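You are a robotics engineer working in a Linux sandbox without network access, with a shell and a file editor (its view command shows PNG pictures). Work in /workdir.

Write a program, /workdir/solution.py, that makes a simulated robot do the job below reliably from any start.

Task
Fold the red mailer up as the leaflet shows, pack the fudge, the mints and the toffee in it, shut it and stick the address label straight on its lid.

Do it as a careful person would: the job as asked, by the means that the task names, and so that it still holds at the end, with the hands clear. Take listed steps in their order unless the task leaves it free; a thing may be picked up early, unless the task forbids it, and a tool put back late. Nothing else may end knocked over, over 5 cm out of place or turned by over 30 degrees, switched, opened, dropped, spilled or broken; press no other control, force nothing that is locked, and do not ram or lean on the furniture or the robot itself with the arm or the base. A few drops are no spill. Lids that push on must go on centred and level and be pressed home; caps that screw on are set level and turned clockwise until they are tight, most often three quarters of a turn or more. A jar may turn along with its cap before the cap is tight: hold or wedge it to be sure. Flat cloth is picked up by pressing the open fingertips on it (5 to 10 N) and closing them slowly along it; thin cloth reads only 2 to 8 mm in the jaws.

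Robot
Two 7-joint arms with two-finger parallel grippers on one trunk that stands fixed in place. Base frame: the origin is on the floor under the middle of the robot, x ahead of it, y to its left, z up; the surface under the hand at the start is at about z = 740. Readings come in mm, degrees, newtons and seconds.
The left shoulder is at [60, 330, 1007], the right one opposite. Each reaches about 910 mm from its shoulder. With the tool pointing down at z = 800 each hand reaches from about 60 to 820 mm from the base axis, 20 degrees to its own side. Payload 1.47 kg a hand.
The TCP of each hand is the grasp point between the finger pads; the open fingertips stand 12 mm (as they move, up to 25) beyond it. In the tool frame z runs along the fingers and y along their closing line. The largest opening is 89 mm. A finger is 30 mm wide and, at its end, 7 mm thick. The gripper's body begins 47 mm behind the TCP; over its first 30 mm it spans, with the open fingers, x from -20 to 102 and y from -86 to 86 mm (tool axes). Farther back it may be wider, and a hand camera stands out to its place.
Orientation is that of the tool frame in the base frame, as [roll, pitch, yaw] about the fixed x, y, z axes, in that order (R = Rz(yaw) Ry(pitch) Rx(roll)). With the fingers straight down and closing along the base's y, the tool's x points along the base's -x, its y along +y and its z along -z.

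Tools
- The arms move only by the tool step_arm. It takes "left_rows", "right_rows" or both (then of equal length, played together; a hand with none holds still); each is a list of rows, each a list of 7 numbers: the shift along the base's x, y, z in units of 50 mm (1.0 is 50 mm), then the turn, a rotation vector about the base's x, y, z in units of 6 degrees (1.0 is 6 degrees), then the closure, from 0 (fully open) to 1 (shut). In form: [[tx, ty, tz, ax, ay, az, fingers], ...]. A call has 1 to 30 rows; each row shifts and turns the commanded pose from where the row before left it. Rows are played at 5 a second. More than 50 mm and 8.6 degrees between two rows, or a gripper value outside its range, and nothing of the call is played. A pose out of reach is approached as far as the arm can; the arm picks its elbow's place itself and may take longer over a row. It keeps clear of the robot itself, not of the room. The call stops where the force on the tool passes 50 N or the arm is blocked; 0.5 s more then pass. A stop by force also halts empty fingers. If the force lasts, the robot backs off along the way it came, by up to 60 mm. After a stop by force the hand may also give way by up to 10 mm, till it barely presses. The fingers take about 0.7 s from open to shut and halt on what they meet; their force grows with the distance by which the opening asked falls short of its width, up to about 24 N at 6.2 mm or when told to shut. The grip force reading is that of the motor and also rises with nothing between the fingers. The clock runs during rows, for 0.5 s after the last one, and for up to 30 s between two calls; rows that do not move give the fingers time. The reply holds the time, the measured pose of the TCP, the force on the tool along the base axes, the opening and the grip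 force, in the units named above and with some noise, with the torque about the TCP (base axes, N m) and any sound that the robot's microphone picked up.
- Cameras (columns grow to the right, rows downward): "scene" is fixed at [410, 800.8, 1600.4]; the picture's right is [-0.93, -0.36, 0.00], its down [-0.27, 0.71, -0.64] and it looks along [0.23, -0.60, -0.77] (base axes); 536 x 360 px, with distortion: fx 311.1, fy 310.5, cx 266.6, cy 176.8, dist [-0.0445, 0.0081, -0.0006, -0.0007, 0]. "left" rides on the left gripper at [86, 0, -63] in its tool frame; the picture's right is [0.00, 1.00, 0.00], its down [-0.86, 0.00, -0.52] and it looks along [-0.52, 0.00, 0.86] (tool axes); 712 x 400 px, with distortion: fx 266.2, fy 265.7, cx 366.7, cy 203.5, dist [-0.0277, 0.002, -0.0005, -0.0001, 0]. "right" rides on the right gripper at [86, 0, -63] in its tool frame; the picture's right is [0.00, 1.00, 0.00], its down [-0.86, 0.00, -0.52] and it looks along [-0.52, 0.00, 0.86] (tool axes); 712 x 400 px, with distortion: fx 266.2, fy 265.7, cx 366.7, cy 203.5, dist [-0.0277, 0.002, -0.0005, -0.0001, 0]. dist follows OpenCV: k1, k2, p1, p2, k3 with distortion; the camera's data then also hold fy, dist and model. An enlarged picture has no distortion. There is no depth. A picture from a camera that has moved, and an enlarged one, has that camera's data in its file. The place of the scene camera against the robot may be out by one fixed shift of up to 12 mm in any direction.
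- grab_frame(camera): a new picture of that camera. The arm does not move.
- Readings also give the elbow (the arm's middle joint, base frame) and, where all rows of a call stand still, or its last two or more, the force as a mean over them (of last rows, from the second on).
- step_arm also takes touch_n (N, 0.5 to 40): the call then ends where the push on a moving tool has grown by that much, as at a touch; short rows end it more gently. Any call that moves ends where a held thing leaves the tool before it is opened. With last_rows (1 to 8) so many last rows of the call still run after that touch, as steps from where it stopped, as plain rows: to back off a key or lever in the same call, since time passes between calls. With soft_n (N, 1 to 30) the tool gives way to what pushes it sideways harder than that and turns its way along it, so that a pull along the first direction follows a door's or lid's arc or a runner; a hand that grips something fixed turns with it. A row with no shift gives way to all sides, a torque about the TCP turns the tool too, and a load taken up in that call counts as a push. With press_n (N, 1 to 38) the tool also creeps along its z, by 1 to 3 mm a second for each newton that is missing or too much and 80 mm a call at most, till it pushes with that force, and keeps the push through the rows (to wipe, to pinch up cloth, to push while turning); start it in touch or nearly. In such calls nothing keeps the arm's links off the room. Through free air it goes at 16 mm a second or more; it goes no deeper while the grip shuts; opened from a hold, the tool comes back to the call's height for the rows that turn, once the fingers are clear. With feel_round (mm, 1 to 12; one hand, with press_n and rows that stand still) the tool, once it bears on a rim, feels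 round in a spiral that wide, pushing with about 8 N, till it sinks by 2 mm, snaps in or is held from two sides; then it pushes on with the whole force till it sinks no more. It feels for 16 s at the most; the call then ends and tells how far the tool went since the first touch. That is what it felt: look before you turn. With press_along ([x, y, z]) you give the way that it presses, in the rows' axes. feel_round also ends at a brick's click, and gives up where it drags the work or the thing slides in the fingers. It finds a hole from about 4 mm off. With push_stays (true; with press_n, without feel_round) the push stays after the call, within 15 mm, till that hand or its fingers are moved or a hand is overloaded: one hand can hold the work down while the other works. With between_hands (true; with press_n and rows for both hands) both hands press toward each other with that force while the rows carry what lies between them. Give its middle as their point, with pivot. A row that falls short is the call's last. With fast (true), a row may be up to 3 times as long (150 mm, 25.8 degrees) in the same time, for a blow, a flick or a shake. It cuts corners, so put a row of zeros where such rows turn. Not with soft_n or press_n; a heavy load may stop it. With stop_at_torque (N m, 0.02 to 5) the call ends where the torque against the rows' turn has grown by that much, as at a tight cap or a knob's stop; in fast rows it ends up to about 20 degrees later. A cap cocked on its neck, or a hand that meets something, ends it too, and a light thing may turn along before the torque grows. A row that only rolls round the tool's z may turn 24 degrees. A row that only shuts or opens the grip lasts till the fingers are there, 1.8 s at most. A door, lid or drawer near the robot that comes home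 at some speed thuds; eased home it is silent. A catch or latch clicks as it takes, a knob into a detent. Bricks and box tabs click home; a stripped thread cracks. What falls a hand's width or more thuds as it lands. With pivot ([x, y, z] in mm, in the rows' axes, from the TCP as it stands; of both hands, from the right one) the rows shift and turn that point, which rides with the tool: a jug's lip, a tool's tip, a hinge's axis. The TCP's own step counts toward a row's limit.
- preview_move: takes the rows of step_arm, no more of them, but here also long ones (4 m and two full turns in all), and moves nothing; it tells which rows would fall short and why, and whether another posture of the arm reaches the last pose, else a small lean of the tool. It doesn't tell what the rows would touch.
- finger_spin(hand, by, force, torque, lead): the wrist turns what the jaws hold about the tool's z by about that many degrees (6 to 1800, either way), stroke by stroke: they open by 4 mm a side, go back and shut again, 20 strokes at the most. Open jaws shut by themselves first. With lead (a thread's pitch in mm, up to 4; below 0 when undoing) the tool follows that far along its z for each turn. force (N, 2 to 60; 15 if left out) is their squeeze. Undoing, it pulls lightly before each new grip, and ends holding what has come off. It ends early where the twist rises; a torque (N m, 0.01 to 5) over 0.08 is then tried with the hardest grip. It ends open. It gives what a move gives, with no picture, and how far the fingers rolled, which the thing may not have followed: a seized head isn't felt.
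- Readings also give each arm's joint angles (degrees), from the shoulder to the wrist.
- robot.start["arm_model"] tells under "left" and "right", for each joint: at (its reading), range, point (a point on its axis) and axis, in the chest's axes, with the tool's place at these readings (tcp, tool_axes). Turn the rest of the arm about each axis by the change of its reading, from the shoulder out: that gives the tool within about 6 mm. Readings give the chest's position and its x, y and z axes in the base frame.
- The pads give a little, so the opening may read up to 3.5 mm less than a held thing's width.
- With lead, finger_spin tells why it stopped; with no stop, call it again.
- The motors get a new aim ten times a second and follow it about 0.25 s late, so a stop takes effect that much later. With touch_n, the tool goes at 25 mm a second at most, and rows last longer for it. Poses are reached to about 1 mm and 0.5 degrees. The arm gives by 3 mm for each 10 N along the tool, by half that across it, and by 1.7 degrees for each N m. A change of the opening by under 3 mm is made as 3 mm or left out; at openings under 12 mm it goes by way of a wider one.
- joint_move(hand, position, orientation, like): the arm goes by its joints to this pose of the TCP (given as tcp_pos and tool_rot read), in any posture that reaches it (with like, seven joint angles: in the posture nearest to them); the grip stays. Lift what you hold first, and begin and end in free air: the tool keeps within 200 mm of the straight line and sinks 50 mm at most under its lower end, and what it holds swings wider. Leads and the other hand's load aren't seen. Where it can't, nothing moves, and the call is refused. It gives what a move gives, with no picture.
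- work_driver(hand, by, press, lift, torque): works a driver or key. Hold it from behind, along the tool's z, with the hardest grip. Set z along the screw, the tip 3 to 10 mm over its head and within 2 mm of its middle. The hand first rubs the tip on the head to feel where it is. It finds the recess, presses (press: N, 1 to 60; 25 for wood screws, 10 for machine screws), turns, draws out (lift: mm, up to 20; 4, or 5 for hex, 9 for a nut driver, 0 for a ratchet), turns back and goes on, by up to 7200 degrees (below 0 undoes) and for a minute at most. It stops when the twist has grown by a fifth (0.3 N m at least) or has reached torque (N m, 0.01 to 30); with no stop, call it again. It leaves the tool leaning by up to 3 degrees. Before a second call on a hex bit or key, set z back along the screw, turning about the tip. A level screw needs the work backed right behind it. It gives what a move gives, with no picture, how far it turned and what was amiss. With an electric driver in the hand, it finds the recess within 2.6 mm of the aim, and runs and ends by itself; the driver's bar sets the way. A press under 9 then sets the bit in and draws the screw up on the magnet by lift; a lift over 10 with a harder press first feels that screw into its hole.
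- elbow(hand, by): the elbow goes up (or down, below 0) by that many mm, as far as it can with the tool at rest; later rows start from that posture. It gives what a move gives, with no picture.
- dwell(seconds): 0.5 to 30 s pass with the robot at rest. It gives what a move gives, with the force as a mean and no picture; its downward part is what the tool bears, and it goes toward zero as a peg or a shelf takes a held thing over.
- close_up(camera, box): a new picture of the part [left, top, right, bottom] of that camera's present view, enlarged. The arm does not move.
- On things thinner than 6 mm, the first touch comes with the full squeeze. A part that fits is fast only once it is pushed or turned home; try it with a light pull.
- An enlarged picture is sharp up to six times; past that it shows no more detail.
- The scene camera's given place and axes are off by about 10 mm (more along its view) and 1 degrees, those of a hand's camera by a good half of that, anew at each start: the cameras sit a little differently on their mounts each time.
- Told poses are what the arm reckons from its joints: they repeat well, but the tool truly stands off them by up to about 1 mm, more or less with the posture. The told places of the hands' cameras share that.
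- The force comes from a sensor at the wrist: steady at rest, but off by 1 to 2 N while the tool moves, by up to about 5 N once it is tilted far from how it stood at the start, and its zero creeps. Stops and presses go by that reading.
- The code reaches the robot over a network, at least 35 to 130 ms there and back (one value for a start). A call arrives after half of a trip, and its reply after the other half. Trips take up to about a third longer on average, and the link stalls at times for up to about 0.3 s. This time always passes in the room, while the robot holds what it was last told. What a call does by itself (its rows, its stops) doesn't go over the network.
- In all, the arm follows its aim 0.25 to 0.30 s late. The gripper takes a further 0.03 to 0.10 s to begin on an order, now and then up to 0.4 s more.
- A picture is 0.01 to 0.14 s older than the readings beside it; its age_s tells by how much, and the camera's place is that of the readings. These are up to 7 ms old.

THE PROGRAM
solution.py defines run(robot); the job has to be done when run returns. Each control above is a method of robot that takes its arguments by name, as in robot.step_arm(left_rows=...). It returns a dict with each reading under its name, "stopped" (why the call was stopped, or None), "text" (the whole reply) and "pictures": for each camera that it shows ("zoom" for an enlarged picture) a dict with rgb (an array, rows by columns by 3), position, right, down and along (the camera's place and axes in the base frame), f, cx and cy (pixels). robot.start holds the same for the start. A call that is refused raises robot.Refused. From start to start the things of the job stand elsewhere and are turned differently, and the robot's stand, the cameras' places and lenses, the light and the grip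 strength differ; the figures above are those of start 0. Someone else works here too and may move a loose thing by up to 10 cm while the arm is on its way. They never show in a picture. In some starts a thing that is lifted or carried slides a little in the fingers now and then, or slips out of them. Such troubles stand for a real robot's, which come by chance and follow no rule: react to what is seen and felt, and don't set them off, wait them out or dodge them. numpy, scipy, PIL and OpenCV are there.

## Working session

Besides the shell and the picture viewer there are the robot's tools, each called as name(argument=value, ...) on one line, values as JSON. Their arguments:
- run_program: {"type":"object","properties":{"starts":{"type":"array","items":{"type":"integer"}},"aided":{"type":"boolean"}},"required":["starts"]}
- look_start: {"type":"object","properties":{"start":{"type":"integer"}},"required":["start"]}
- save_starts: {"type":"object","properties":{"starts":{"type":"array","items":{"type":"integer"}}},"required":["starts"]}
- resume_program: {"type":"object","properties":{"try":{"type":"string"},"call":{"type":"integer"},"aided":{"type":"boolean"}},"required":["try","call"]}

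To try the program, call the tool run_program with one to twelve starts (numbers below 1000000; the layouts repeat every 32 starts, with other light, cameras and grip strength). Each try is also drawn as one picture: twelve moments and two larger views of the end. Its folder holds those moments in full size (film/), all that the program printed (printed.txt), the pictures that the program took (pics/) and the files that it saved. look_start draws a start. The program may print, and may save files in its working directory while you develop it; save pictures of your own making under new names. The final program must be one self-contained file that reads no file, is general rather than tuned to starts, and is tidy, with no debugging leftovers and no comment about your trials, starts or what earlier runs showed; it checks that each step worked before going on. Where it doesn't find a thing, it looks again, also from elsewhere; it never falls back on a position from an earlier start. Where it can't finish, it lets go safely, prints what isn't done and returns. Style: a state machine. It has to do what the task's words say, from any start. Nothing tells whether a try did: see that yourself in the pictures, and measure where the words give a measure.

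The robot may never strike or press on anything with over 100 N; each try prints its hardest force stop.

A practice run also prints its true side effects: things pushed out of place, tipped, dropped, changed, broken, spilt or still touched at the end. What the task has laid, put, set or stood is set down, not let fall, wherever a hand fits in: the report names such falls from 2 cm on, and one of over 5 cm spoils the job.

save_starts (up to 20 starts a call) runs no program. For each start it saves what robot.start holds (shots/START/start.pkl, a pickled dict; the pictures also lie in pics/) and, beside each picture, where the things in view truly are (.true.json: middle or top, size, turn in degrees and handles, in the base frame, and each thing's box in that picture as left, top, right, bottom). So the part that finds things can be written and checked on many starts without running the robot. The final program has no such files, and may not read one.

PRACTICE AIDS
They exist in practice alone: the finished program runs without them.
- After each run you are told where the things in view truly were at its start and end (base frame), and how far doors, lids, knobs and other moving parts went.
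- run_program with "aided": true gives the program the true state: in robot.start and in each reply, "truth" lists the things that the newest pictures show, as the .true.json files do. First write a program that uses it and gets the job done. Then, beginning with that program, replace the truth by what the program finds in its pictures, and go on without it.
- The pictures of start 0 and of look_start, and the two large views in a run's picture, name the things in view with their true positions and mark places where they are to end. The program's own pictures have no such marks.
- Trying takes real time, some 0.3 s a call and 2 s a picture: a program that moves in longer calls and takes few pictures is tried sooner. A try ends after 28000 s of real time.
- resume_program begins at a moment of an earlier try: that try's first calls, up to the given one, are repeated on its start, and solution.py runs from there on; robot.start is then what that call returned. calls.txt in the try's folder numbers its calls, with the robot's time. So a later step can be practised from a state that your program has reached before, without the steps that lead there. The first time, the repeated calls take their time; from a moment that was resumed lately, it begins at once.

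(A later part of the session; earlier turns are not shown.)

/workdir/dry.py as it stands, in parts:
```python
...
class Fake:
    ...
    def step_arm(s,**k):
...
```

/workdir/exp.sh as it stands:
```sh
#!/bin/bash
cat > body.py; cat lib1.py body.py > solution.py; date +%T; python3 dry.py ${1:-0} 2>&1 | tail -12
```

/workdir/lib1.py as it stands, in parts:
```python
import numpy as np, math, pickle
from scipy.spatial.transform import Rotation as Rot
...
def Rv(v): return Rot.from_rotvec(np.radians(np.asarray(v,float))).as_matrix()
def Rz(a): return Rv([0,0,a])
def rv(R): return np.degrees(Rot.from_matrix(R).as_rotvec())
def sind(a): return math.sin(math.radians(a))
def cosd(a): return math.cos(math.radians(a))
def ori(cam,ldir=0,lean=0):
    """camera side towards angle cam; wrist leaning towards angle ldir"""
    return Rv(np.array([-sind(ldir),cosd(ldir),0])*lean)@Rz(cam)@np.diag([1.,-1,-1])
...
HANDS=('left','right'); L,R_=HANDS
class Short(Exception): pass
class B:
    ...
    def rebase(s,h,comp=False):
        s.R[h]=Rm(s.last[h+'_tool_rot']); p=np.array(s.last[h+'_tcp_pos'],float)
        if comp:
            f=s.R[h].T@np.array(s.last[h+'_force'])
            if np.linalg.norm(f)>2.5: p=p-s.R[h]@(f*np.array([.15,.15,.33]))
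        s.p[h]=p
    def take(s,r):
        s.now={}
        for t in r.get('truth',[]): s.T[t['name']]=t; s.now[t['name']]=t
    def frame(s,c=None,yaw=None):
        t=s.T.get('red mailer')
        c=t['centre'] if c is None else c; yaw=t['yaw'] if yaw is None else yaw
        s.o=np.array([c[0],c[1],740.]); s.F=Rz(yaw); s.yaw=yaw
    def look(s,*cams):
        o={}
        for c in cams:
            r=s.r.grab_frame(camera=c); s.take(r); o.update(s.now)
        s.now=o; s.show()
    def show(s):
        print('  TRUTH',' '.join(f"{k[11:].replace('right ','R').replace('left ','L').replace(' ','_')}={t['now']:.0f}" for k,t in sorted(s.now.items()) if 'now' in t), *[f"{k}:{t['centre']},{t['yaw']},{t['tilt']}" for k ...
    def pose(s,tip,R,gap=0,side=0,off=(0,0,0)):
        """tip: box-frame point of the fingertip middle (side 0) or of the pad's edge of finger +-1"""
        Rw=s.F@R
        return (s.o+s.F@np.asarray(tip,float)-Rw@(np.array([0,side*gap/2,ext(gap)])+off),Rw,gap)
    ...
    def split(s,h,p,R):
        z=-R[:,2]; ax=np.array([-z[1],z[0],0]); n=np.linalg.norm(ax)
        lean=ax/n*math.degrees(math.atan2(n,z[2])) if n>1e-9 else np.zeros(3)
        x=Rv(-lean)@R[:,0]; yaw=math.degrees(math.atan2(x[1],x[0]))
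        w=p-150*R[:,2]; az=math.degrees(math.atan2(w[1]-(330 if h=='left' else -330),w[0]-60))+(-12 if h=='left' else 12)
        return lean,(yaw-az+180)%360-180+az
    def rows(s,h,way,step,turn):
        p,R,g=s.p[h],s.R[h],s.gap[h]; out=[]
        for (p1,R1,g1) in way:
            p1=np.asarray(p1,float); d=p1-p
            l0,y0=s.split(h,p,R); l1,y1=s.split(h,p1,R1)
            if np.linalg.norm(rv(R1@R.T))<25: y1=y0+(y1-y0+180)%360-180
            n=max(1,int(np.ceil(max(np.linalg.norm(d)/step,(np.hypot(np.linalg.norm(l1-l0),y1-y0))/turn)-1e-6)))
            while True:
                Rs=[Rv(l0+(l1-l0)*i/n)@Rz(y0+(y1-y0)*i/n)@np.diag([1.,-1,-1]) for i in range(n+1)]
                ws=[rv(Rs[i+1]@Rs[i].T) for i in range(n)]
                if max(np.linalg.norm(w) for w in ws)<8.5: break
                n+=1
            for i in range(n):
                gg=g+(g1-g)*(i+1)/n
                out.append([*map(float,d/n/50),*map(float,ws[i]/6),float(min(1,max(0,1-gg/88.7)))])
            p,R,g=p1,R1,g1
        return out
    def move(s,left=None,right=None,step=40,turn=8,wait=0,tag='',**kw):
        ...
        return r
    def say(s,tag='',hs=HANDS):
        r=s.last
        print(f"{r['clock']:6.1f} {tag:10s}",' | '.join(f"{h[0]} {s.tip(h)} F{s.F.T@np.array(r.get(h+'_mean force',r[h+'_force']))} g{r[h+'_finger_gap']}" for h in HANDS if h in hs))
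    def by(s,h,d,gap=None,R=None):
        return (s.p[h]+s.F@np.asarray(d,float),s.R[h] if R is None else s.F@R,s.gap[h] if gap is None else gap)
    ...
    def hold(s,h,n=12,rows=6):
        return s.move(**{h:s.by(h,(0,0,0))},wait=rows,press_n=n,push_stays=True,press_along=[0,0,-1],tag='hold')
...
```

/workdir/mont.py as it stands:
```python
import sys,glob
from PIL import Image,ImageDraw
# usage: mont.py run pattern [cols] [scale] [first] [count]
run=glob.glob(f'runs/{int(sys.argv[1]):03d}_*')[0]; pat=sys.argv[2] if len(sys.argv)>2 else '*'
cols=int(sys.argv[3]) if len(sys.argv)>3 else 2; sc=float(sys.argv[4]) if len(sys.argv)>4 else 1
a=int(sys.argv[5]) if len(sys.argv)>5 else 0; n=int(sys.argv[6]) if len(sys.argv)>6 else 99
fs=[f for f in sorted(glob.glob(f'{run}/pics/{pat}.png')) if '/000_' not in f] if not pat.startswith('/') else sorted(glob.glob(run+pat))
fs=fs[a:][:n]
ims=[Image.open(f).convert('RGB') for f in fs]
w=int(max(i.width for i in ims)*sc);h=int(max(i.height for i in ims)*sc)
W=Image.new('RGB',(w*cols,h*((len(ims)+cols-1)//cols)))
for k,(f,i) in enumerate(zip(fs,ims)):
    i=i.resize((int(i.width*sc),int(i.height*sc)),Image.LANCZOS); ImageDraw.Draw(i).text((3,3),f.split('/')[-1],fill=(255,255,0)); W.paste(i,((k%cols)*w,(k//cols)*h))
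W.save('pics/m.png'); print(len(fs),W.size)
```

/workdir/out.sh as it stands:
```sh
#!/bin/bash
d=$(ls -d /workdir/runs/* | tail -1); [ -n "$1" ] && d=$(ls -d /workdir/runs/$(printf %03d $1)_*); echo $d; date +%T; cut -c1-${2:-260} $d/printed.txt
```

```bash
cd /workdir; ./out.sh 18 | head -24; ./out.sh 15 | tail -40 | cut -c1-150; sed -n '/^def go/,$p' runs/015_start0/solution.py
```

```text
/workdir/runs/018_start0
18:01:58
   3.1            l [  0.6  -0.3 100.5] F[-0.1 -0.2 -0.1] g88.7 | r [220.2 -99.9 149.9] F[ 0.   0.1 -0.1] g0.0
  TRUTH back_wall=-0 front_wall=0 Lback_ear=0 Lfront_ear=-0 Louter_wall=-0 Lwall_top=0 Rback_ear=0 Rfront_ear=-0 Router_wall=-0 Rwall_top=0 red mailer:[525.0, 89.0, 741.0],-85.0,0
   9.5 open15     l [1.6 5.9 2.5] F[-0.3  4.7  9.3] g91.1
  NOTE ['stopped in row 1 (left hand): the held thing left the tool; the commanded pose is now the measured one']
   ==> open15 (0, -30, 0) [  1.  -23.2   1. ] -85.0
  16.2 open3      l [ 1.  59.4  4. ] F[ 0.3 -1.5  3.1] g88.7
   ==> open3 (0, 30, 0) [-0. 11.  0.] -85.0
  23.6 shut10     l [-0.6  4.8  4. ] F[-0.6  3.1  8.4] g0.0
   ==> shut10 (0, -30, 0) [  0.9 -12.1   0. ] -85.0
  32.2 tiltx20    l [ 0.3 56.1  8.4] F[ 0.6 -3.6  7.6] g81.3
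   ==> tiltx20 (0, 30, 0) [ 2.  22.9  0. ] -85.0
  39.5 tiltx40    l [-1.   4.2 11.4] F[1.6 4.1 8.6] g81.6
  NOTE ['stopped in row 1 (left hand): the held thing left the tool; the commanded pose is now the measured one']
   ==> tiltx40 (0, -30, 0) [  0.2 -21.1   0. ] -85.0
  47.6 tiltx8     l [ 0.9 59.8  4.6] F[ 0.2 -3.6  7.8] g80.9
  NOTE ['stopped in row 1 (left hand): the held thing left the tool; the commanded pose is now the measured one']
   ==> tiltx8 (0, 30, 0) [ 1.3 26.   0. ] -85.0
  57.1            l [ 28.3  35.3 100. ] F[ 0.1  0.5 -0.5] g0.0 | r [ 31.3 -89.5 100.8] F[-0.  -0.1 -0.1] g68.3
  TRUTH back_wall=0 front_wall=0 Lback_ear=0 Lfront_ear=0 Louter_wall=0 lid=-0 Rback_ear=0 Rfront_ear=0 Router_wall=0 Rwall_top=-0 red mailer:[529.0, 84.0, 742.0],-85.0,0
  58.5            l [29.1 35.2 12.3] F[ 0.1  0.6 -0.8] g0.0 | r [ 31.1 -89.9  10.7] F[ 0.3 -0.1  0.2] g68.7
  60.9 hold       l [29.3 36.8  7.4] F[-3.6 -5.4 16.3] g0.0
  62.3 touch      r [ 31.4 -89.7   3.3] F[-0.1 -0.2  0.3] g68.7
/workdir/runs/015_start0
18:01:58
   8.1            l [ 27.6  22.1 100.2] F[-0.6  0.7 -0.3] g0.0 | r [  27.9 -128.5   98.9] F[0.1 0.1 0.3] g0.0
  TRUTH back_wall=-0 front_wall=0 Lback_ear=0 Lfront_ear=-0 Louter_wall=-0 lid=-0 Rback_ear=0 Rfront_ear=-0 Router_wall=-0 Rwall_top=0 red mailer:[525
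   9.5            l [27.2 21.9  8.7] F[-0.6  0.7 -0.2] g0.0 | r [  28.8 -129.1    8.8] F[-0.2  0.   0.4] g0.0
  12.0 hold       l [28.3 22.7  3.1] F[-8.  -7.4 26.4] g0.0
  13.4 touch      r [  27.9 -130.7    0.7] F[-0.1  0.1 -0.2] g0.0
  14.4 touch      r [  27.6 -128.7    0.7] F[0.6 0.9 1.3] g0.0
  15.7 load       r [  27.8 -126.4    1. ] F[-0.   0.1  0.1] g0.0
  17.8 load       r [  28.1 -122.8    0.8] F[-0.1 -0.7  1.4] g0.0
  19.0 load       r [  28.3 -121.5    0.6] F[ 0.9 -4.6  4. ] g0.0
  20.3 load       r [  28.3 -120.8    0.6] F[ 1.3 -7.6  5.2] g0.0
  NOTE ['stops so far: 1, the hardest at 50 N', 'stopped in row 3 (left hand): the force on the tool passed its limit at 50 N (the readings are from a
  21.3 load       r [  28.5 -120.1    0.9] F[  2.2 -10.4   8.2] g0.0
r 55.06791094235129 cmd-act [0. 0. 0.]
  NOTE ['stops so far: 1, the hardest at 50 N']
  23.5            r [  28.  -120.8    6.3] F[ 0. -0.  0.] g0.0
      front wall=0.0
  NOTE ['stops so far: 1, the hardest at 50 N']
  24.9            r [  27.8 -120.2   10.5] F[-0.  -0.1 -0. ] g0.0
      front wall=0.0
  NOTE ['stops so far: 1, the hardest at 50 N']
  26.4            r [  27.5 -119.3   14.8] F[ 0.1 -0.1 -0. ] g0.0
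      front wall=0.0
  NOTE ['stops so far: 1, the hardest at 50 N']
  27.8            r [  27.1 -117.8   20.1] F[ 0.1  0.  -0. ] g0.0
      front wall=0.0
  NOTE ['stops so far: 1, the hardest at 50 N']
  29.3            r [  27.9 -116.3   24.5] F[0.  0.  0.1] g0.0
      front wall=0.0
  NOTE ['stops so far: 1, the hardest at 50 N']
  30.7            r [  27.1 -114.6   28.7] F[ 0.  -0.1  0. ] g0.0
      front wall=0.0
def go(robot):
    b=B(robot); b.frame()
    Rr=ori(0); Rl=ori(-90,180,32)
    b.move(left=b.pose((28,22,100),Rl,0),right=b.pose((30,-130,100),Rr,0))
    b.look('right')
    b.move(left=b.pose((28,22,9),Rl,0),right=b.pose((30,-130,10),Rr,0))
    b.hold(L,35,8)
    b.touch(R_,(0,0,-25))
    b.touch(R_,(0,25,0),2); b.load(R_,(0,1,0),11,most=15)
    t=b.tip(R_); r=-59-(t[1]+6); print('r',r, 'cmd-act',b.F.T@(b.p[R_]-b.last['right_tcp_pos']))
    pre=(b.F.T@(b.p[R_]-b.last['right_tcp_pos']))[1]
    def at(a,rr,dz=0):
        u=np.interp(a,[30,70],[28,85])
        if a<=90: return b.pose((u,-59-rr*cosd(a)-6-1.4*sind(a),t[2]+rr*sind(a)+dz),Rr,0)
        return b.pose((u,-59-(rr-6)*cosd(a)-6-1.4*sind(a),t[2]+1.4+(rr-6)*sind(a)-1.4*cosd(a)+dz),Rr,0)
    for a in (5,10,15,20,25,30):
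        b.move(right=[at(a-2.5,r-pre),at(a,r-pre)],wait=2); b.ang('front wall')
    if b.now['red mailer front wall']['now']<10: return
    b.move(right=[at(a,r-1.2,-(a-30)/10) for a in range(35,61,5)],wait=2); b.ang('front wall')
    b.move(right=[at(a,r-1.2,-(a-30)/10) for a in range(65,91,5)],wait=2); b.ang('front wall')
    b.look('right')
    for top in (90,110,130,150,170):
        if top>90:
            b.move(right=[at(a,r,-6 if a<=90 else 0) for a in range(50,top+1,10)],wait=2); b.ang('front wall')
        b.move(right=[at(a,r+5,-6 if a<=90 else 0) for a in range(top,39,-10)],wait=2,tag='back'); b.ang('front wall')
        b.last=robot.dwell(seconds=3); b.ang('front wall')
    b.look('right')
    b.last=robot.dwell(seconds=10); b.ang('front wall')
```

```bash
cd /workdir; cat >> lib1.py <<'E'
def drag(b,c1,yaw1,n=10,U=150,V=0):
    b.take(b.last); b.frame(); c0,yaw0=b.o[:2].copy(),b.yaw
    P=lambda z:dict(left=b.pose((-U,V,z),ori(-90),75),right=b.pose((U,V,z),ori(-90),75))
    b.move(**P(70)); b.move(**P(7))
    b.move(left=b.by(L,(0,0,0)),right=b.by(R_,(0,0,0)),wait=6,press_n=n,tag='press')
    rel={h:(b.F.T@(b.p[h]-b.o),b.F.T@b.R[h]) for h in HANDS}; way={h:[] for h in HANDS}
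    for t in np.linspace(0,1,5)[1:]:
        b.frame(c0+(np.array(c1)-c0)*t,yaw0+(yaw1-yaw0)*t)
        for h in HANDS: way[h].append((b.o+b.F@rel[h][0],b.F@rel[h][1],75))
    b.move(**way,step=10,turn=3,press_n=n,wait=2,tag='drag')
    for i in range(3):
        if not b.move(**P(90))['stopped']: break
    b.look('left')
E
./exp.sh <<'E'
def go(robot):
    b=B(robot); b.frame(); b.look('left')
    drag(b,(500,100),-100)
    drag(b,(460,70),-90); b.frame()
    b.move(left=b.pose((-30,-107,40),ori(-90),0),right=b.pose((230,170,150),ori(90,0,45),0))
    b.look('left')
    b.move(left=b.pose((-30,-115,8),ori(-90),0))
    for z in (0,-3,-6,-9):
        b.move(left=b.pose((-30,-115,z),ori(-90),0),step=3,wait=1); b.look('right')
    b.look('scene')
E
```

```text
18:03:51
dry ok: calls 25 clock 28
```

run_program(starts=[0], aided=true)

```text
start 0: the program ran to its end; ended at 29 s after 26 calls; force stops 0; side effects: care box front is still touched; picture: runs/021_start0/film.png
truly, at the start (base frame, mm): red mailer middle [525.0, 89.0, 741.0], turned -85.0 degrees; fudge middle [573.0, 452.0, 749.0], turned 178.0 degrees; red mailer inside top [529.0, 90.0, 743.0], turned -85.0 degrees; mints middle [502.0, 538.0, 749.0], turned -22.0 degrees; toffee middle [504.0, -200.0, 749.0], turned -159.0 degrees; address label middle [749.0, -229.0, 810.0], turned -56.0 degrees; red mailer right wall top middle [540.0, -75.0, 741.0], turned to 0.0 degrees (shut 90.0, open 0.0); red mailer right outer wall middle [537.0, -43.0, 741.0], turned to -0.0 degrees (shut 90.0, open 0.0); red mailer right inner wall middle [543.0, -107.0, 741.0], turned to 0.0 degrees (shut 90.0, open 0.0); red mailer right back ear middle [623.0, -28.0, 741.0], turned to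 0.0 degrees (shut 90.0, open 0.0); red mailer right front ear middle [450.0, -44.0, 741.0], turned to -0.0 degrees (shut 90.0, open 0.0); red mailer left front ear middle [426.0, 206.0, 741.0], turned to -0.0 degrees (shut 90.0, open 0.0); red mailer right lid wing middle [710.0, -7.0, 741.0], turned to 0.0 degrees (shut 90.0, open 0.0); red mailer back wall middle [612.0, 97.0, 741.0], turned to -0.0 degrees (shut 90.0, open 0.0); red mailer front wall middle [437.0, 81.0, 741.0], turned to 0.0 degrees (shut 90.0, open 0.0); red mailer left inner wall middle [506.0, 285.0, 741.0], turned to 0.0 degrees (shut 90.0, open 0.0)
truly, at the end (base frame, mm): red mailer middle [414.0, 78.0, 820.0], turned -89.0 degrees; fudge middle [573.0, 452.0, 749.0], turned 178.0 degrees; red mailer inside top [414.0, 79.0, 824.0], turned -89.0 degrees; mints middle [502.0, 538.0, 749.0], turned -22.0 degrees; toffee middle [504.0, -200.0, 749.0], turned -159.0 degrees; address label middle [749.0, -229.0, 810.0], turned -56.0 degrees; red mailer front wall middle [378.0, 75.0, 740.0], turned to -1.7 degrees (shut 90.0, open 0.0); red mailer left front ear middle [377.0, 201.0, 736.0], turned to 0.6 degrees (shut 90.0, open 0.0); red mailer left outer wall middle [412.0, 211.0, 815.0], turned to -0.0 degrees (shut 90.0, open 0.0); red mailer right front ear middle [381.0, -51.0, 746.0], turned to 0.1 degrees (shut 90.0, open 0.0); red mailer left wall top middle [411.0, 243.0, 814.0], turned to -0.1 degrees (shut 90.0, open 0.0); red mailer back wall middle [451.0, 82.0, 900.0], turned to 0.0 degrees (shut 90.0, open 0.0); red mailer right outer wall middle [416.0, -54.0, 825.0], turned to -0.0 degrees (shut 90.0, open 0.0); red mailer left inner wall middle [411.0, 275.0, 813.0],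 turned to 0.1 degrees (shut 90.0, open 0.0); label stand middle [757.0, -224.0, 775.0], turned -56.0 degrees; red mailer left back ear middle [448.0, 208.0, 894.0], turned to 0.0 degrees (shut 90.0, open 0.0)
truly, parts that move: red mailer right wall top turns from 90 (shut) to 0 (open) degrees: 0 at the start, -0.1 to 0 on the way, -0 at the end; red mailer right outer wall turns from 90 (shut) to 0 (open) degrees: -0 at the start, -0 to -0 on the way, -0 at the end; red mailer right inner wall turns from 90 (shut) to 0 (open) degrees: 0 at the start, 0 to 0.1 on the way, 0 at the end; red mailer right back ear turns from 90 (shut) to 0 (open) degrees: 0 at the start, 0 to 0 on the way, 0 at the end; red mailer right front ear turns from 90 (shut) to 0 (open) degrees: -0 at the start, -0 to 0.1 on the way, 0.1 at the end; red mailer left front ear turns from 90 (shut) to 0 (open) degrees: -0 at the start, -0 to 0.6 on the way, 0.6 at the end; red mailer right lid wing turns from 90 (shut) to 0 (open) degrees: 0 at the start, 0 to 0 on the way, 0 at the end; red mailer back wall turns from 90 (shut) to 0 (open) degrees: -0 at the start, -0.5 to -0 on the way, 0 at the end
er_wall=0 Rwall_top=-0 red mailer:[521.0, 90.0, 742.0],-88.0,0
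   9.8            l [-150.9    0.2   69.3] F[-0.1  0.   0. ] g74.1 | r [149.5   0.6  69.5] F[-0.2 -0.1  0.1] g74.8
  10.9            l [-150.    -0.6    6.6] F[ 0.1 -0.2  0. ] g74.1 | r [149.4   0.6   6.3] F[-0.2  0.1  0.1] g74.8
  12.9 press      l [-150.2   -0.5    3.1] F[-1.  -2.9  8.6] g76.2 | r [149.1   0.6   3.6] F[ 0.7 -2.4  8.1] g76.5
  15.7 drag       l [-151.2    3.     2.8] F[-1.9  2.   9. ] g75.5 | r [148.1   5.5   2.5] F[-0.9  4.2  9.6] g76.5
  NOTE ['stopped in row 3 (right hand): the held thing left the tool; the commanded pose is now the measured one']
  16.9            l [-149.8   -2.6   66.5] F[ 0.2  0.1 -0.1] g74.1 | r [151.7  -3.9  64.2] F[-0.  -0.1  0.6] g74.1
  17.7            l [-149.4    0.4   90.5] F[-0.  -0.1 -0.1] g74.1 | r [150.2  -0.   90.1] F[-0.1 -0.2  0. ] g74.1
  TRUTH Lback_ear=0 Lfront_ear=0 Linner_wall=0 Louter_wall=0 Lwall_top=-0 Rback_ear=0 Rfront_ear=0 Rinner_wall=0 Router_wall=0 Rwall_top=-0 red mailer:[474.0, 77.0, 741.0],-89.0,0
  23.4            l [ -30.5 -107.2   39.9] F[ 0.   0.  -0.1] g0.0 | r [229.4 168.8 149.5] F[-0.1 -0.4  0.2] g0.0
  TRUTH back_wall=0 front_wall=0 Lfront_ear=0 Linner_wall=0 Louter_wall=0 Lwall_top=-0 Rfront_ear=0 Rlid_wing=0 Router_wall=0 red mailer:[474.0, 77.0, 741.0],-89.0,0
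  24.3            l [ -30.1 -115.1    7.5] F[-0.  -0.2 -0.1] g0.0
  25.7            l [ -30.1 -114.6    2.5] F[-3.5 -3.3 11.5] g0.0
  TRUTH back_wall=-0 front_wall=-3 Lfront_ear=0 Linner_wall=0 Louter_wall=0 Lwall_top=-0 Rfront_ear=0 Rlid_wing=0 Router_wall=0 red mailer:[474.0, 76.0, 743.0],-89.0,0
  26.9            l [ -30.  -115.1   -1.7] F[-2.5 -3.   9.3] g0.0
  TRUTH back_wall=-0 front_wall=-4 Lfront_ear=1 Louter_wall=0 Lwall_top=-0 Rback_ear=0 Rfront_ear=0 Rlid_wing=0 Router_wall=0 red mailer:[457.0, 76.0, 794.0],-89.0,33
  28.0            l [ -29.7 -116.4   -5.4] F[-0.8 -3.7  5. ] g0.0
  TRUTH back_wall=-0 front_wall=-3 Lfront_ear=1 Louter_wall=0 Lwall_top=-0 Rback_ear=0 Rfront_ear=0 Rlid_wing=0 Router_wall=-0 red mailer:[439.0, 77.0, 811.0],-89.0,48
  29.1            l [ -30.7 -115.7   -9.5] F[-0.7 -2.6  1.3] g0.0
  TRUTH back_wall=0 front_wall=-2 Lback_ear=0 Lfront_ear=1 Linner_wall=0 Louter_wall=-0 Lwall_top=-0 Rfront_ear=0 Router_wall=-0 red mailer:[414.0, 78.0, 820.0],-89.0,65
  TRUTH back_wall=0 front_wall=-2 Lback_ear=0 Lfront_ear=1 Linner_wall=0 Louter_wall=-0 Lwall_top=-0 Rfront_ear=0 Router_wall=-0 red mailer:[414.0, 78.0, 820.0],-89.0,65
```

```bash
cd /workdir; ./out.sh 21 | head -12; python3 mont.py 21 '*' 3 0.6 2
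```

```text
/workdir/runs/021_start0
18:05:22
  TRUTH back_wall=-0 front_wall=0 Lfront_ear=-0 Linner_wall=0 Rback_ear=0 Rfront_ear=-0 Rinner_wall=0 Rlid_wing=0 Router_wall=-0 Rwall_top=0 red mailer:[525.0, 89.0, 741.0],-85.0,0
   3.1            l [-150.6    0.2   69.8] F[-0.  -0.1  0.1] g74.1 | r [150.1  -0.3  70.7] F[-0.1 -0.1  0.2] g75.5
   4.1            l [-150.     0.4    6.5] F[ 0.3 -0.2  0. ] g74.1 | r [149.7  -0.2   7.1] F[-0.2  0.2  0.2] g75.5
   6.1 press      l [-149.9   -0.1    3. ] F[-0.7 -2.8  8.5] g76.2 | r [149.4   0.1   3.5] F[ 1.1 -2.7  8. ] g76.2
  NOTE ['stopped in row 4 (right hand): the held thing left the tool; the commanded pose is now the measured one']
   7.5 drag       l [-140.7   -7.7    3.3] F[0.  0.5 2.7] g74.5 | r [150.9  51.3   3.8] F[-0.1 -0.9  2. ] g75.1
   8.7            l [-150.5   -0.2   89.3] F[-0.3 -0.1 -0.1] g74.1 | r [150.2   0.1  89. ] F[ 0.2 -0.1  0.2] g74.8
  TRUTH Lback_ear=0 Lfront_ear=0 Linner_wall=0 Louter_wall=0 Lwall_top=-0 Rback_ear=0 Rfront_ear=0 Rinner_wall=0 Router_wall=0 Rwall_top=-0 red mailer:[521.0, 90.0, 742.0],-88.0,0
   9.8            l [-150.9    0.2   69.3] F[-0.1  0.   0. ] g74.1 | r [149.5   0.6  69.5] F[-0.2 -0.1  0.1] g74.8
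  10.9            l [-150.    -0.6    6.6] F[ 0.1 -0.2  0. ] g74.1 | r [149.4   0.6   6.3] F[-0.2  0.1  0.1] g74.8
7 (1281, 720)
```

View /workdir/pics/m.png

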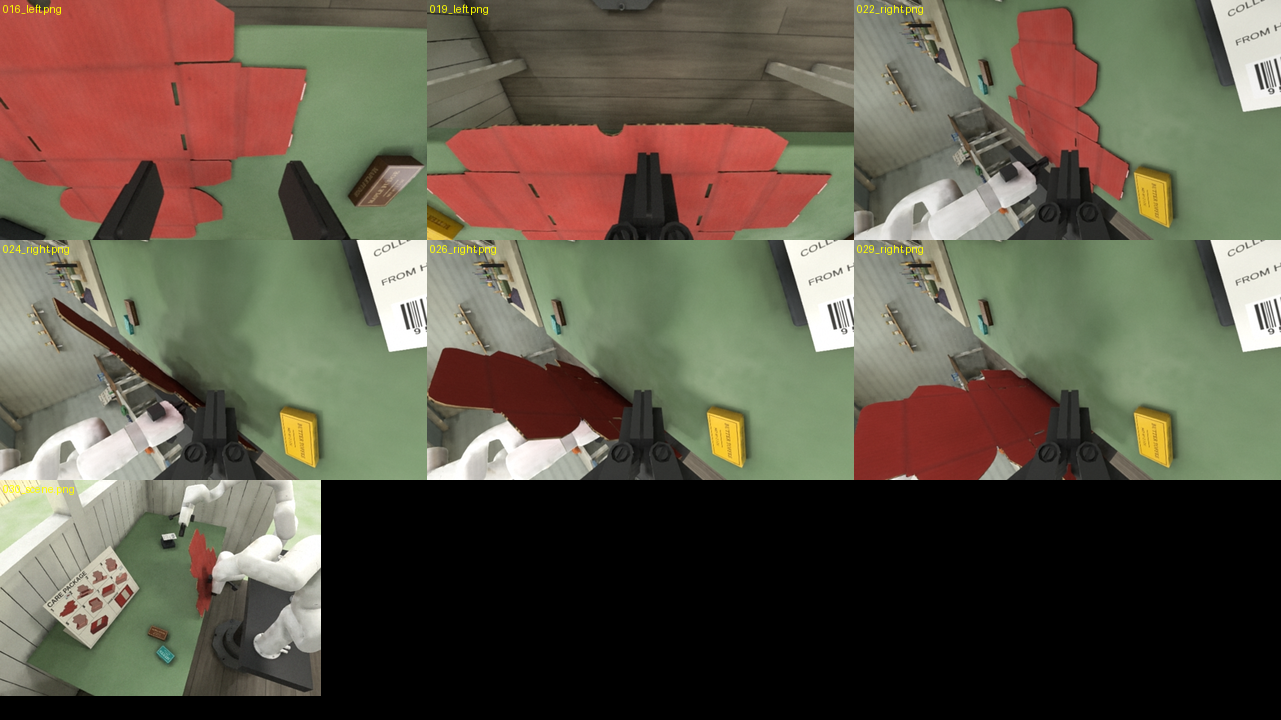

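```bash
cd /workdir; python3 - <<'E'
s=open('lib1.py').read()
a=s.index("    def rows(s,h,way"); b=s.index("    def say(s")
new='''    def between(s,h,a,b,n):
        (p,R,g),(p1,R1,g1)=a,b
        l0,y0=s.split(h,p,R); l1,y1=s.split(h,p1,R1)
        if np.linalg.norm(rv(R1@R.T))<25: y1=y0+(y1-y0+180)%360-180
        return [(p+(p1-p)*t,Rv(l0+(l1-l0)*t)@Rz(y0+(y1-y0)*t)@np.diag([1.,-1,-1]),g+(g1-g)*t) for t in np.arange(1,n+1)/n]
    def count(s,h,a,b,step,turn):
        q=[a]+s.between(h,a,b,8)
        w=max(np.linalg.norm(rv(y[1]@x[1].T)) for x,y in zip(q,q[1:]))*8
        return max(1,math.ceil(max(np.linalg.norm(b[0]-a[0])/step,w/turn)-1e-3))
    def move(s,left=None,right=None,step=40,turn=8,wait=0,tag='',**kw):
        ways={h:([w] if isinstance(w,tuple) else list(w)) for h,w in zip(HANDS,(left,right)) if w is not None}
        for again in range(12):
            m=max(map(len,ways.values())); path={h:[(s.p[h],s.R[h],s.gap[h])] for h in ways}
            for k in range(m):
                to={h:w[min(k,len(w)-1)] for h,w in ways.items()}
                n=max(s.count(h,path[h][-1],to[h],step,turn) for h in ways)
                for h in ways: path[h]+=s.between(h,path[h][-1],to[h],n)
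            rows={}
            for h,q in path.items():
                q+=[q[-1]]*wait
                rows[h]=[[*np.round((y[0]-x[0])/50,6).tolist(),*np.round(rv(y[1]@x[1].T)/6,6).tolist(),float(min(1,max(0,1-y[2]/88.7)))] for x,y in zip(q,q[1:])]
            n=len(rows[h])
            for i in range(0,n,30):
                r=s.last=s.r.step_arm(**{h+'_rows':v[i:i+30] for h,v in rows.items()},**kw)
                notes=[l for l in r['text'].split('\\n') if not l.startswith(('left_','right_','chest','clock','left joints','right joints'))]
                notes=[x for x in notes if 'changed by as much' not in x and 'stops so far' not in x]
                lost=any('left the tool' in x for x in notes)
                if notes: print('  NOTE','lost' if lost else [x[:170] for x in notes])
                if any('reach' in x for x in notes): s.say('SHORT'); raise Short()
                if r['stopped']: break
            if not lost: break
            k=i+int(re.search(r'stopped in row (\\d+)',r['text']).group(1))
            for h in ways: s.rebase(h); s.gap[h]=path[h][min(k,n)][2]; ways[h]=path[h][min(k,n):max(n-wait,min(k,n))+1]
        for h,q in path.items():
            s.p[h],s.R[h],s.gap[h]=q[-1]
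            if r['stopped'] or any('short' in x for x in notes) or 'press_n' in kw or 'soft_n' in kw: s.rebase(h,True)
        if tag: s.say(tag,list(ways))
        return r
'''
s=s[:a]+new+s[b:]
s=s.replace("import numpy as np, math, pickle","import numpy as np, math, pickle, re")
s=s.replace("""    for i in range(3):
        if not b.move(**P(90))['stopped']: break
""","    b.move(**P(90))\n")
s=s.replace("""for k,t in sorted(s.now.items()) if 'now' in t)""","""for k,t in sorted(s.now.items()) if 'now' in t and abs(t['now'])>=1)""")
s+='''
def turned(b,pose,point,axis,ang):
    """pose turned about the box-frame axis through the box-frame point"""
    Q=Rv(b.F@np.asarray(axis,float)*ang); c=b.o+b.F@np.asarray(point,float)
    return (c+Q@(pose[0]-c),Q@pose[1],pose[2])
'''
open('lib1.py','w').write(s)
E
./exp.sh <<'E'
def go(robot):
    b=B(robot); b.frame(); b.look('left')
    drag(b,(500,100),-100)
    drag(b,(447,70),-90)
    drag(b,(447,70),-90); b.frame()
    ve=372-b.o[0]; print('edge v',ve)
    RB=ori(0); RA=ori(180,0,45)
    b.move(left=b.pose((-30,-63,60),RB,88.7),right=b.pose((215,156,150),RA,0))
    b.move(left=b.pose((-30,-63,7),RB,88.7)); b.move(left=b.pose((-30,-63,0),RB,88.7),step=3,wait=1,tag='on')
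    flat=(b.p[L],b.R[L],88.7)
    b.move(left=[turned(b,flat,(0,ve,0),(1,0,0),a) for a in (6,12,18,24)],turn=3,wait=2,tag='tilt'); b.look('right')
    b.move(right=[b.pose((175,156,95),RA,0),b.pose((120,156,44),RA,0)],step=15,tag='under'); b.look('right','scene')
    b.move(left=[turned(b,flat,(0,ve,0),(1,0,0),a) for a in (18,12,6,0)],turn=3,wait=2,tag='flat'); b.look('right')
    b.hold(L,20)
    def wing(th,r=122): return b.pose((120,59+r*cosd(th)+8,r*sind(th)-40*cosd(min(th,90))**.5 ),RA,0)
    for th in (50,65,80,90,100):
        b.move(right=wing(th),step=10,wait=2,tag=f'w{th}'); b.look('left')
    b.look('scene')
E
```

```text
18:06:56
dry ok: calls 41 clock 50
```

run_program(starts=[0], aided=true)

```text
start 0: the program ran to its end; ended at 55 s after 46 calls; force stops 0; side effects: care box is still touched; care box front is still touched; picture: runs/022_start0/film.png
truly, at the start (base frame, mm): red mailer middle [525.0, 89.0, 741.0], turned -85.0 degrees; fudge middle [573.0, 452.0, 749.0], turned 178.0 degrees; red mailer inside top [529.0, 90.0, 743.0], turned -85.0 degrees; mints middle [502.0, 538.0, 749.0], turned -22.0 degrees; toffee middle [504.0, -200.0, 749.0], turned -159.0 degrees; address label middle [749.0, -229.0, 810.0], turned -56.0 degrees; red mailer right wall top middle [540.0, -75.0, 741.0], turned to 0.0 degrees (shut 90.0, open 0.0); red mailer right outer wall middle [537.0, -43.0, 741.0], turned to -0.0 degrees (shut 90.0, open 0.0); red mailer right inner wall middle [543.0, -107.0, 741.0], turned to 0.0 degrees (shut 90.0, open 0.0); red mailer right back ear middle [623.0, -28.0, 741.0], turned to 0.0 degrees (shut 90.0, open 0.0); red mailer right front ear middle [450.0, -44.0, 741.0], turned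 to -0.0 degrees (shut 90.0, open 0.0); red mailer left front ear middle [426.0, 206.0, 741.0], turned to -0.0 degrees (shut 90.0, open 0.0); red mailer right lid wing middle [710.0, -7.0, 741.0], turned to 0.0 degrees (shut 90.0, open 0.0); red mailer back wall middle [612.0, 97.0, 741.0], turned to -0.0 degrees (shut 90.0, open 0.0); red mailer front wall middle [437.0, 81.0, 741.0], turned to 0.0 degrees (shut 90.0, open 0.0); red mailer left inner wall middle [506.0, 285.0, 741.0], turned to 0.0 degrees (shut 90.0, open 0.0)
truly, at the end (base frame, mm): red mailer middle [451.0, 74.0, 742.0], turned -90.0 degrees; fudge middle [573.0, 452.0, 749.0], turned 178.0 degrees; red mailer inside top [455.0, 74.0, 744.0], turned -90.0 degrees; mints middle [502.0, 538.0, 749.0], turned -22.0 degrees; toffee middle [504.0, -200.0, 749.0], turned -159.0 degrees; address label middle [749.0, -229.0, 810.0], turned -56.0 degrees; red mailer front wall middle [363.0, 74.0, 739.0], turned to -7.9 degrees (shut 90.0, open 0.0); red mailer left front ear middle [365.0, 200.0, 740.0], turned to 1.3 degrees (shut 90.0, open 0.0); red mailer left outer wall middle [451.0, 206.0, 742.0], turned to 0.0 degrees (shut 90.0, open 0.0); red mailer right back ear middle [536.0, -53.0, 744.0], turned to 0.0 degrees (shut 90.0, open 0.0); red mailer right outer wall middle [450.0, -59.0, 742.0], turned to 0.0 degrees (shut 90.0, open 0.0); red mailer right wall top middle [450.0, -91.0, 742.0], turned to -0.0 degrees (shut 90.0, open 0.0); red mailer left wall top middle [451.0, 238.0, 742.0], turned to -0.1 degrees (shut 90.0, open 0.0); red mailer right inner wall middle [450.0, -123.0, 742.0], turned to -0.0 degrees (shut 90.0, open 0.0); red mailer back wall middle [539.0, 73.0, 744.0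], turned to 6.0 degrees (shut 90.0, open 0.0); red mailer right front ear middle [363.0, -52.0, 739.0], turned to 0.0 degrees (shut 90.0, open 0.0)
truly, parts that move: red mailer right wall top turns from 90 (shut) to 0 (open) degrees: 0 at the start, -0.2 to 0 on the way, -0 at the end; red mailer right outer wall turns from 90 (shut) to 0 (open) degrees: -0 at the start, -0 to -0 on the way, 0 at the end; red mailer right inner wall turns from 90 (shut) to 0 (open) degrees: 0 at the start, 0 to 0.2 on the way, -0 at the end; red mailer right back ear turns from 90 (shut) to 0 (open) degrees: 0 at the start, 0 to 0 on the way, 0 at the end; red mailer right front ear turns from 90 (shut) to 0 (open) degrees: -0 at the start, -0 to -0 on the way, 0 at the end; red mailer left front ear turns from 90 (shut) to 0 (open) degrees: -0 at the start, -0 to 1.3 on the way, 1.3 at the end; red mailer right lid wing turns from 90 (shut) to 0 (open) degrees: 0 at the start, 0 to 45.7 on the way, 29.6 at the end; red mailer back wall turns from 90 (shut) to 0 (open) degrees: -0 at the start, -0.6 to 19.6 on the way, 6 at the end
  TRUTH  red mailer:[525.0, 89.0, 741.0],-85.0,0
   6.2 press      l [-149.4   -0.     3.1] F[-0.6 -2.7  8.5] g75.5 | r [148.8   0.6   3.8] F[ 0.8 -2.9  8.3] g75.5
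  NOTE lost
   9.8 drag       l [-148.7   -0.     2.8] F[ 0.9 -2.4  9.7] g76.2 | r [147.1   5.4   2.7] F[0.7 4.7 9. ] g76.2
  NOTE lost
  TRUTH  red mailer:[507.0, 97.0, 742.0],-95.0,0
  15.7 press      l [-149.2   -0.3    2.9] F[-0.9 -3.4  8.6] g76.2 | r [149.1  -0.2   3.5] F[ 1.8 -2.7  8.3] g76.2
  NOTE lost
  19.5 drag       l [-149.     3.3    1.8] F[-1.7  3.2 10.1] g76.8 | r [146.6   4.6   2.8] F[-1.3  2.8  8.9] g76.2
  NOTE lost
  TRUTH  red mailer:[457.0, 78.0, 742.0],-91.0,0
  25.6 press      l [-149.2   -0.2    3.1] F[-1.  -3.7  9.1] g76.2 | r [149.2   0.    3.7] F[ 0.9 -3.3  8.7] g76.2
  NOTE lost
  28.4 drag       l [-150.    5.    3.] F[-2.6  3.6  9. ] g75.5 | r [147.2   4.6   3.6] F[-1.5  2.4  9.4] g75.5
  TRUTH  red mailer:[452.0, 74.0, 742.0],-90.0,0
edge v -80.0
  35.7 on         l [-29.4 -65.    2.5] F[-2.1  0.2 10.4] g90.1
  38.3 tilt       l [-29.3 -68.4   4.7] F[-1.1 -0.4  2.3] g87.0
  TRUTH front_wall=-5 red mailer:[446.0, 74.0, 767.0],-90.0,20
  41.0 under      r [121.6 151.7  41. ] F[ 0.1 -0.5  0.1] g0.0
  TRUTH front_wall=-5 red mailer:[446.0, 74.0, 767.0],-90.0,20
  43.8 flat       l [-29.4 -62.9   4.1] F[-1.9  2.4 10.9] g90.1
  TRUTH back_wall=10 front_wall=3 lid=3 Rlid_wing=37 red mailer:[451.0, 74.0, 747.0],-90.0,5
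  46.0 hold       l [-29.3 -62.4   2.4] F[-3.9  1.2 18.8] g90.1
  47.6 w50        r [122.1 141.9  57.1] F[ 1.2  0.9 -2.5] g0.0
  TRUTH back_wall=20 front_wall=-1 lid=6 Rlid_wing=46 red mailer:[451.0, 74.0, 746.0],-90.0,4
  49.7 w65        r [121.6 114.9  80.9] F[ 0.1 -0.7  0.3] g0.0
  TRUTH back_wall=6 front_wall=-7 Lfront_ear=1 Rlid_wing=30 red mailer:[451.0, 74.0, 742.0],-90.0,1
  51.6 w80        r [122.   84.5  99.8] F[-0.  -0.8  0.2] g0.0
  TRUTH back_wall=6 front_wall=-8 Lfront_ear=1 Rlid_wing=30 red mailer:[451.0, 74.0, 742.0],-90.0,1
  53.3 w90        r [121.8  63.1 118.6] F[-0.  -0.7  0.4] g0.0
  TRUTH back_wall=6 front_wall=-8 Lfront_ear=1 red mailer:[451.0, 74.0, 742.0],-90.0,1
  55.0 w100       r [122.1  41.9 117.5] F[-0.1 -0.7  0.2] g0.0
  TRUTH back_wall=6 front_wall=-8 Lfront_ear=1 red mailer:[451.0, 74.0, 742.0],-90.0,1
  TRUTH back_wall=6 front_wall=-8 Lfront_ear=1 red mailer:[451.0, 74.0, 742.0],-90.0,1
```

```bash
cd /workdir; sed -n 20,32p runs/022_start0/calls.txt | cut -c1-150; ./exp.sh <<'E'
def go(robot):
    b=B(robot); b.frame()
    ve=372-b.o[0]
    RB=ori(0); RA=ori(180,-10,45)
    b.move(left=b.pose((-30,-63,60),RB,88.7),right=b.pose((170,222,190),RA,0))
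    b.move(left=b.pose((-30,-63,7),RB,88.7)); b.move(left=b.pose((-30,-63,0),RB,88.7),step=3,wait=1)
    flat=(b.p[L],b.R[L],88.7)
    b.move(left=[turned(b,flat,(0,ve,0),(1,0,0),a) for a in (6,12,18,25)],turn=3,wait=2,tag='tilt'); b.look('left')
    b.move(right=[b.pose((120,222,110),RA,0),b.pose((72,222,66),RA,0)],step=15,tag='under'); b.look('right','scene')
    b.move(left=[turned(b,flat,(0,ve,0),(1,0,0),a) for a in (18,12,6,0,-3)],turn=3,wait=2,tag='flat'); b.look('left')
    b.hold(L,20)
    W=[(190,114),(148,142),(100,157),(60,160),(28,155)]
    for v,z in W:
        b.move(right=b.pose((72,v,z),RA,0),step=10,wait=2,tag=f'w{v}'); b.look('left')
    b.look('scene')
    b.move(right=[b.pose((72,v,z),RA,0) for v,z in W[::-1]],step=15,wait=2); b.look('left')
    RS=ori(-90,180,25)
    b.move(left=[b.by(L,(0,0,60)),b.pose((-180,0,70),RS,0),b.pose((-180,0,10),RS,0)])
    b.hold(L,22); b.look('left')
    for v,z in W[1:]+[(0,148),(-25,138)]:
        b.move(right=b.pose((72,v,z),RA,0),step=10,wait=2,tag=f'w{v}'); b.look('left')
    R2=ori(180)
    def wall(th,r,u=40): return b.pose((u,59+r*cosd(th)+6+1.4,1.4+r*sind(th)+1),R2,0)
    b.move(right=[b.pose((55,5,95),ori(180,-10,20),0),wall(122,52)],step=8,wait=2,tag='slide'); b.look('left','scene')
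    for th in (130,140,148,154,160):
        b.move(right=wall(th,52),step=4,wait=2,tag=f'o{th}'); b.look('left')
    b.look('scene')
    b.move(right=[wall(t,56) for t in (150,135,120,105)]+[b.pose((40,100,130),R2,0),b.pose((60,130,260),R2,0)],step=12,wait=2); b.look('left','scene')
E
```

```text
20 25.6 s step_arm
21 27.1 s step_arm
22 28.4 s step_arm
23 29.8 s step_arm
24 29.8 s grab_frame
25 33.2 s step_arm
26 34.2 s step_arm
27 35.7 s step_arm
28 38.3 s step_arm
29 38.4 s grab_frame
30 41.0 s step_arm
31 41.1 s grab_frame
32 41.2 s grab_frame
18:09:49
call 6 right slack 24 at [751.  20. 823.]
call 54 right slack -33 at [ 660.   41. 1024.]
dry ok: calls 56 clock 66
```

```bash
cd /workdir; sed 's/b.pose((40,100,130),R2,0),b.pose((60,130,260),R2,0)/b.pose((60,120,70),R2,0),b.pose((240,120,110),R2,0)/' body.py > /tmp/b.py; ./exp.sh < /tmp/b.py
```

```text
18:09:58
call 6 right slack 24 at [751.  20. 823.]
call 54 right slack 24 at [ 665. -140.  874.]
dry ok: calls 57 clock 67
```

resume_program(try="022_start0", call=24, aided=true)

```text
start 0: the program ran to its end; ended at 101 s after 57 calls; force stops 1, the hardest at 54 N; side effects: care box left side is still touched; care box left dust is still touched; picture: runs/023_start0/film.png
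truly, at the start (base frame, mm): red mailer middle [525.0, 89.0, 741.0], turned -85.0 degrees; fudge middle [573.0, 452.0, 749.0], turned 178.0 degrees; red mailer inside top [529.0, 90.0, 743.0], turned -85.0 degrees; mints middle [502.0, 538.0, 749.0], turned -22.0 degrees; toffee middle [504.0, -200.0, 749.0], turned -159.0 degrees; address label middle [749.0, -229.0, 810.0], turned -56.0 degrees; red mailer right wall top middle [540.0, -75.0, 741.0], turned to 0.0 degrees (shut 90.0, open 0.0); red mailer right outer wall middle [537.0, -43.0, 741.0], turned to -0.0 degrees (shut 90.0, open 0.0); red mailer right inner wall middle [543.0, -107.0, 741.0], turned to 0.0 degrees (shut 90.0, open 0.0); red mailer right back ear middle [623.0, -28.0, 741.0], turned to 0.0 degrees (shut 90.0, open 0.0); red mailer right front ear middle [450.0, -44.0, 741.0], turned to -0.0 degrees (shut 90.0, open 0.0); red mailer left front ear middle [426.0, 206.0, 741.0], turned to -0.0 degrees (shut 90.0, open 0.0); red mailer right lid wing middle [710.0, -7.0, 741.0], turned to 0.0 degrees (shut 90.0, open 0.0); red mailer back wall middle [612.0, 97.0, 741.0], turned to -0.0 degrees (shut 90.0, open 0.0); red mailer front wall middle [437.0, 81.0, 741.0], turned to 0.0 degrees (shut 90.0, open 0.0); red mailer left inner wall middle [506.0, 285.0, 741.0], turned to 0.0 degrees (shut 90.0, open 0.0)
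truly, at the end (base frame, mm): red mailer middle [474.0, 117.0, 741.0], turned -79.0 degrees; fudge middle [573.0, 452.0, 749.0], turned 178.0 degrees; red mailer inside top [478.0, 118.0, 743.0], turned -79.0 degrees; mints middle [502.0, 538.0, 749.0], turned -22.0 degrees; toffee middle [504.0, -200.0, 749.0], turned -159.0 degrees; address label middle [749.0, -229.0, 810.0], turned -56.0 degrees; red mailer left wall top middle [442.0, 279.0, 741.0], turned to 0.4 degrees (shut 90.0, open 0.0); red mailer left outer wall middle [449.0, 247.0, 741.0], turned to -0.0 degrees (shut 90.0, open 0.0); red mailer left inner wall middle [436.0, 310.0, 742.0], turned to 0.5 degrees (shut 90.0, open 0.0); red mailer left back ear middle [500.0, 249.0, 769.0], turned to -18.9 degrees (shut 90.0, open 0.0); red mailer left lid wing middle [434.0, 225.0, 827.0], turned to 2.1 degrees (shut 90.0, open 0.0); red mailer left front ear middle [365.0, 224.0, 742.0], turned to 1.2 degrees (shut 90.0, open 0.0); red mailer back wall middle [517.0, 125.0, 766.0], turned to 122.7 degrees (shut 90.0, open 0.0); red mailer right inner wall middle [512.0, -76.0, 742.0], turned to 0.1 degrees (shut 90.0, open 0.0); red mailer lid middle [458.0, 114.0, 827.0], turned to 18.1 degrees (shut 90.0, open 0.0); red mailer front wall middle [388.0, 100.0, 742.0], turned to 0.1 degrees (shut 90.0, open 0.0)
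truly, parts that move: red mailer right wall top turns from 90 (shut) to 0 (open) degrees: 0 at the start, -0.2 to 0 on the way, -0 at the end; red mailer right outer wall turns from 90 (shut) to 0 (open) degrees: -0 at the start, -0 to -0 on the way, 0 at the end; red mailer right inner wall turns from 90 (shut) to 0 (open) degrees: 0 at the start, 0 to 0.2 on the way, 0.1 at the end; red mailer right back ear turns from 90 (shut) to 0 (open) degrees: 0 at the start, -41.9 to 0 on the way, -41.9 at the end; red mailer right front ear turns from 90 (shut) to 0 (open) degrees: -0 at the start, -0 to 0.5 on the way, 0.5 at the end; red mailer left front ear turns from 90 (shut) to 0 (open) degrees: -0 at the start, -0 to 1.3 on the way, 1.2 at the end; red mailer right lid wing turns from 90 (shut) to 0 (open) degrees: 0 at the start, -0.1 to 5.6 on the way, 1.5 at the end; red mailer back wall turns from 90 (shut) to 0 (open) degrees: -0 at the start, -1.7 to 152.4 on the way, 122.7 at the end
wing=1 tuck_flap=-1 red mailer:[441.0, 79.0, 742.0],-87.0,0
  68.0 hold       l [-180.6   -6.5    3.3] F[-2.2 -5.6 18.5] g0.0
  TRUTH Rlid_wing=1 tuck_flap=-1 red mailer:[440.0, 80.0, 742.0],-87.0,0
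  70.4 w148       r [ 72.9 148.9 142. ] F[0.1 0.1 0.9] g0.0
  TRUTH lid=2 Rlid_wing=1 tuck_flap=-1 red mailer:[440.0, 80.0, 742.0],-87.0,0
  72.7 w100       r [ 73.3 100.5 157.1] F[0.5 0.1 0.4] g0.0
  TRUTH lid=4 Rlid_wing=1 tuck_flap=-1 red mailer:[440.0, 80.0, 743.0],-87.0,1
  74.8 w60        r [ 72.9  60.9 160.1] F[0.3 0.4 0.5] g0.0
  TRUTH lid=5 Rlid_wing=1 tuck_flap=-1 red mailer:[440.0, 80.0, 743.0],-87.0,1
  76.7 w28        r [ 73.3  29.5 155.2] F[0.1 0.5 0.2] g0.0
  TRUTH lid=6 Rlid_wing=1 tuck_flap=-1 red mailer:[440.0, 80.0, 742.0],-87.0,0
  78.6 w0         r [ 73.3   1.1 148.5] F[0.3 0.5 0.4] g0.0
  TRUTH lid=6 Rlid_wing=1 tuck_flap=-1 red mailer:[440.0, 80.0, 742.0],-87.0,0
  80.3 w-25       r [ 73.3 -23.9 138.7] F[-0.1  0.3  0.7] g0.0
  TRUTH lid=6 Rlid_wing=1 tuck_flap=-1 red mailer:[440.0, 80.0, 742.0],-87.0,0
  NOTE ['stopped in row 15 (right hand): the force on the tool passed its limit at 54 N (the readings are from after the stop); the commanded pose is now the measured one']
  83.8 slide      r [49.9 42.6 78. ] F[-0.1  0.9  1.7] g0.0
  TRUTH Lback_ear=-1 Lfront_ear=1 lid=2 Rback_ear=-1 Rlid_wing=3 red mailer:[475.0, 117.0, 741.0],-79.0,0
  87.0 o130       r [43.6 34.2 46.2] F[4.1 0.9 9.6] g0.0
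  TRUTH back_wall=143 Lback_ear=-12 Lfront_ear=1 lid=20 Rback_ear=-12 Rlid_wing=4 red mailer:[475.0, 117.0, 741.0],-79.0,0
  88.8 o140       r [43.9 30.9 39.9] F[4.3 3.3 9. ] g0.7
  TRUTH back_wall=146 Lback_ear=-21 Lfront_ear=1 lid=24 Rback_ear=-21 Rlid_wing=4 red mailer:[475.0, 117.0, 741.0],-79.0,0
  90.3 o148       r [42.8 27.  35. ] F[2.9 3.7 9.3] g0.0
  TRUTH back_wall=148 Lback_ear=-27 Lfront_ear=1 lid=30 Rback_ear=-27 Rlid_wing=2 red mailer:[474.0, 117.0, 741.0],-79.0,0
  91.8 o154       r [42.7 25.8 32.3] F[ 3.3  4.4 11.3] g0.0
  TRUTH back_wall=150 Lback_ear=-32 Lfront_ear=1 lid=32 Rback_ear=-32 Rlid_wing=2 red mailer:[474.0, 117.0, 741.0],-79.0,0
  93.3 o160       r [41.8 22.9 27.5] F[ 3.4  3.6 12.5] g0.0
  TRUTH back_wall=152 Lback_ear=-41 Lfront_ear=1 lid=37 Rback_ear=-41 Rlid_wing=2 red mailer:[474.0, 117.0, 741.0],-79.0,0
  TRUTH back_wall=152 Lback_ear=-42 lid=37 Rback_ear=-42 Rlid_wing=2 red mailer:[474.0, 117.0, 741.0],-79.0,0
  TRUTH back_wall=123 Lback_ear=-19 Lfront_ear=1 Llid_wing=2 lid=18 red mailer:[474.0, 117.0, 741.0],-79.0,0
```

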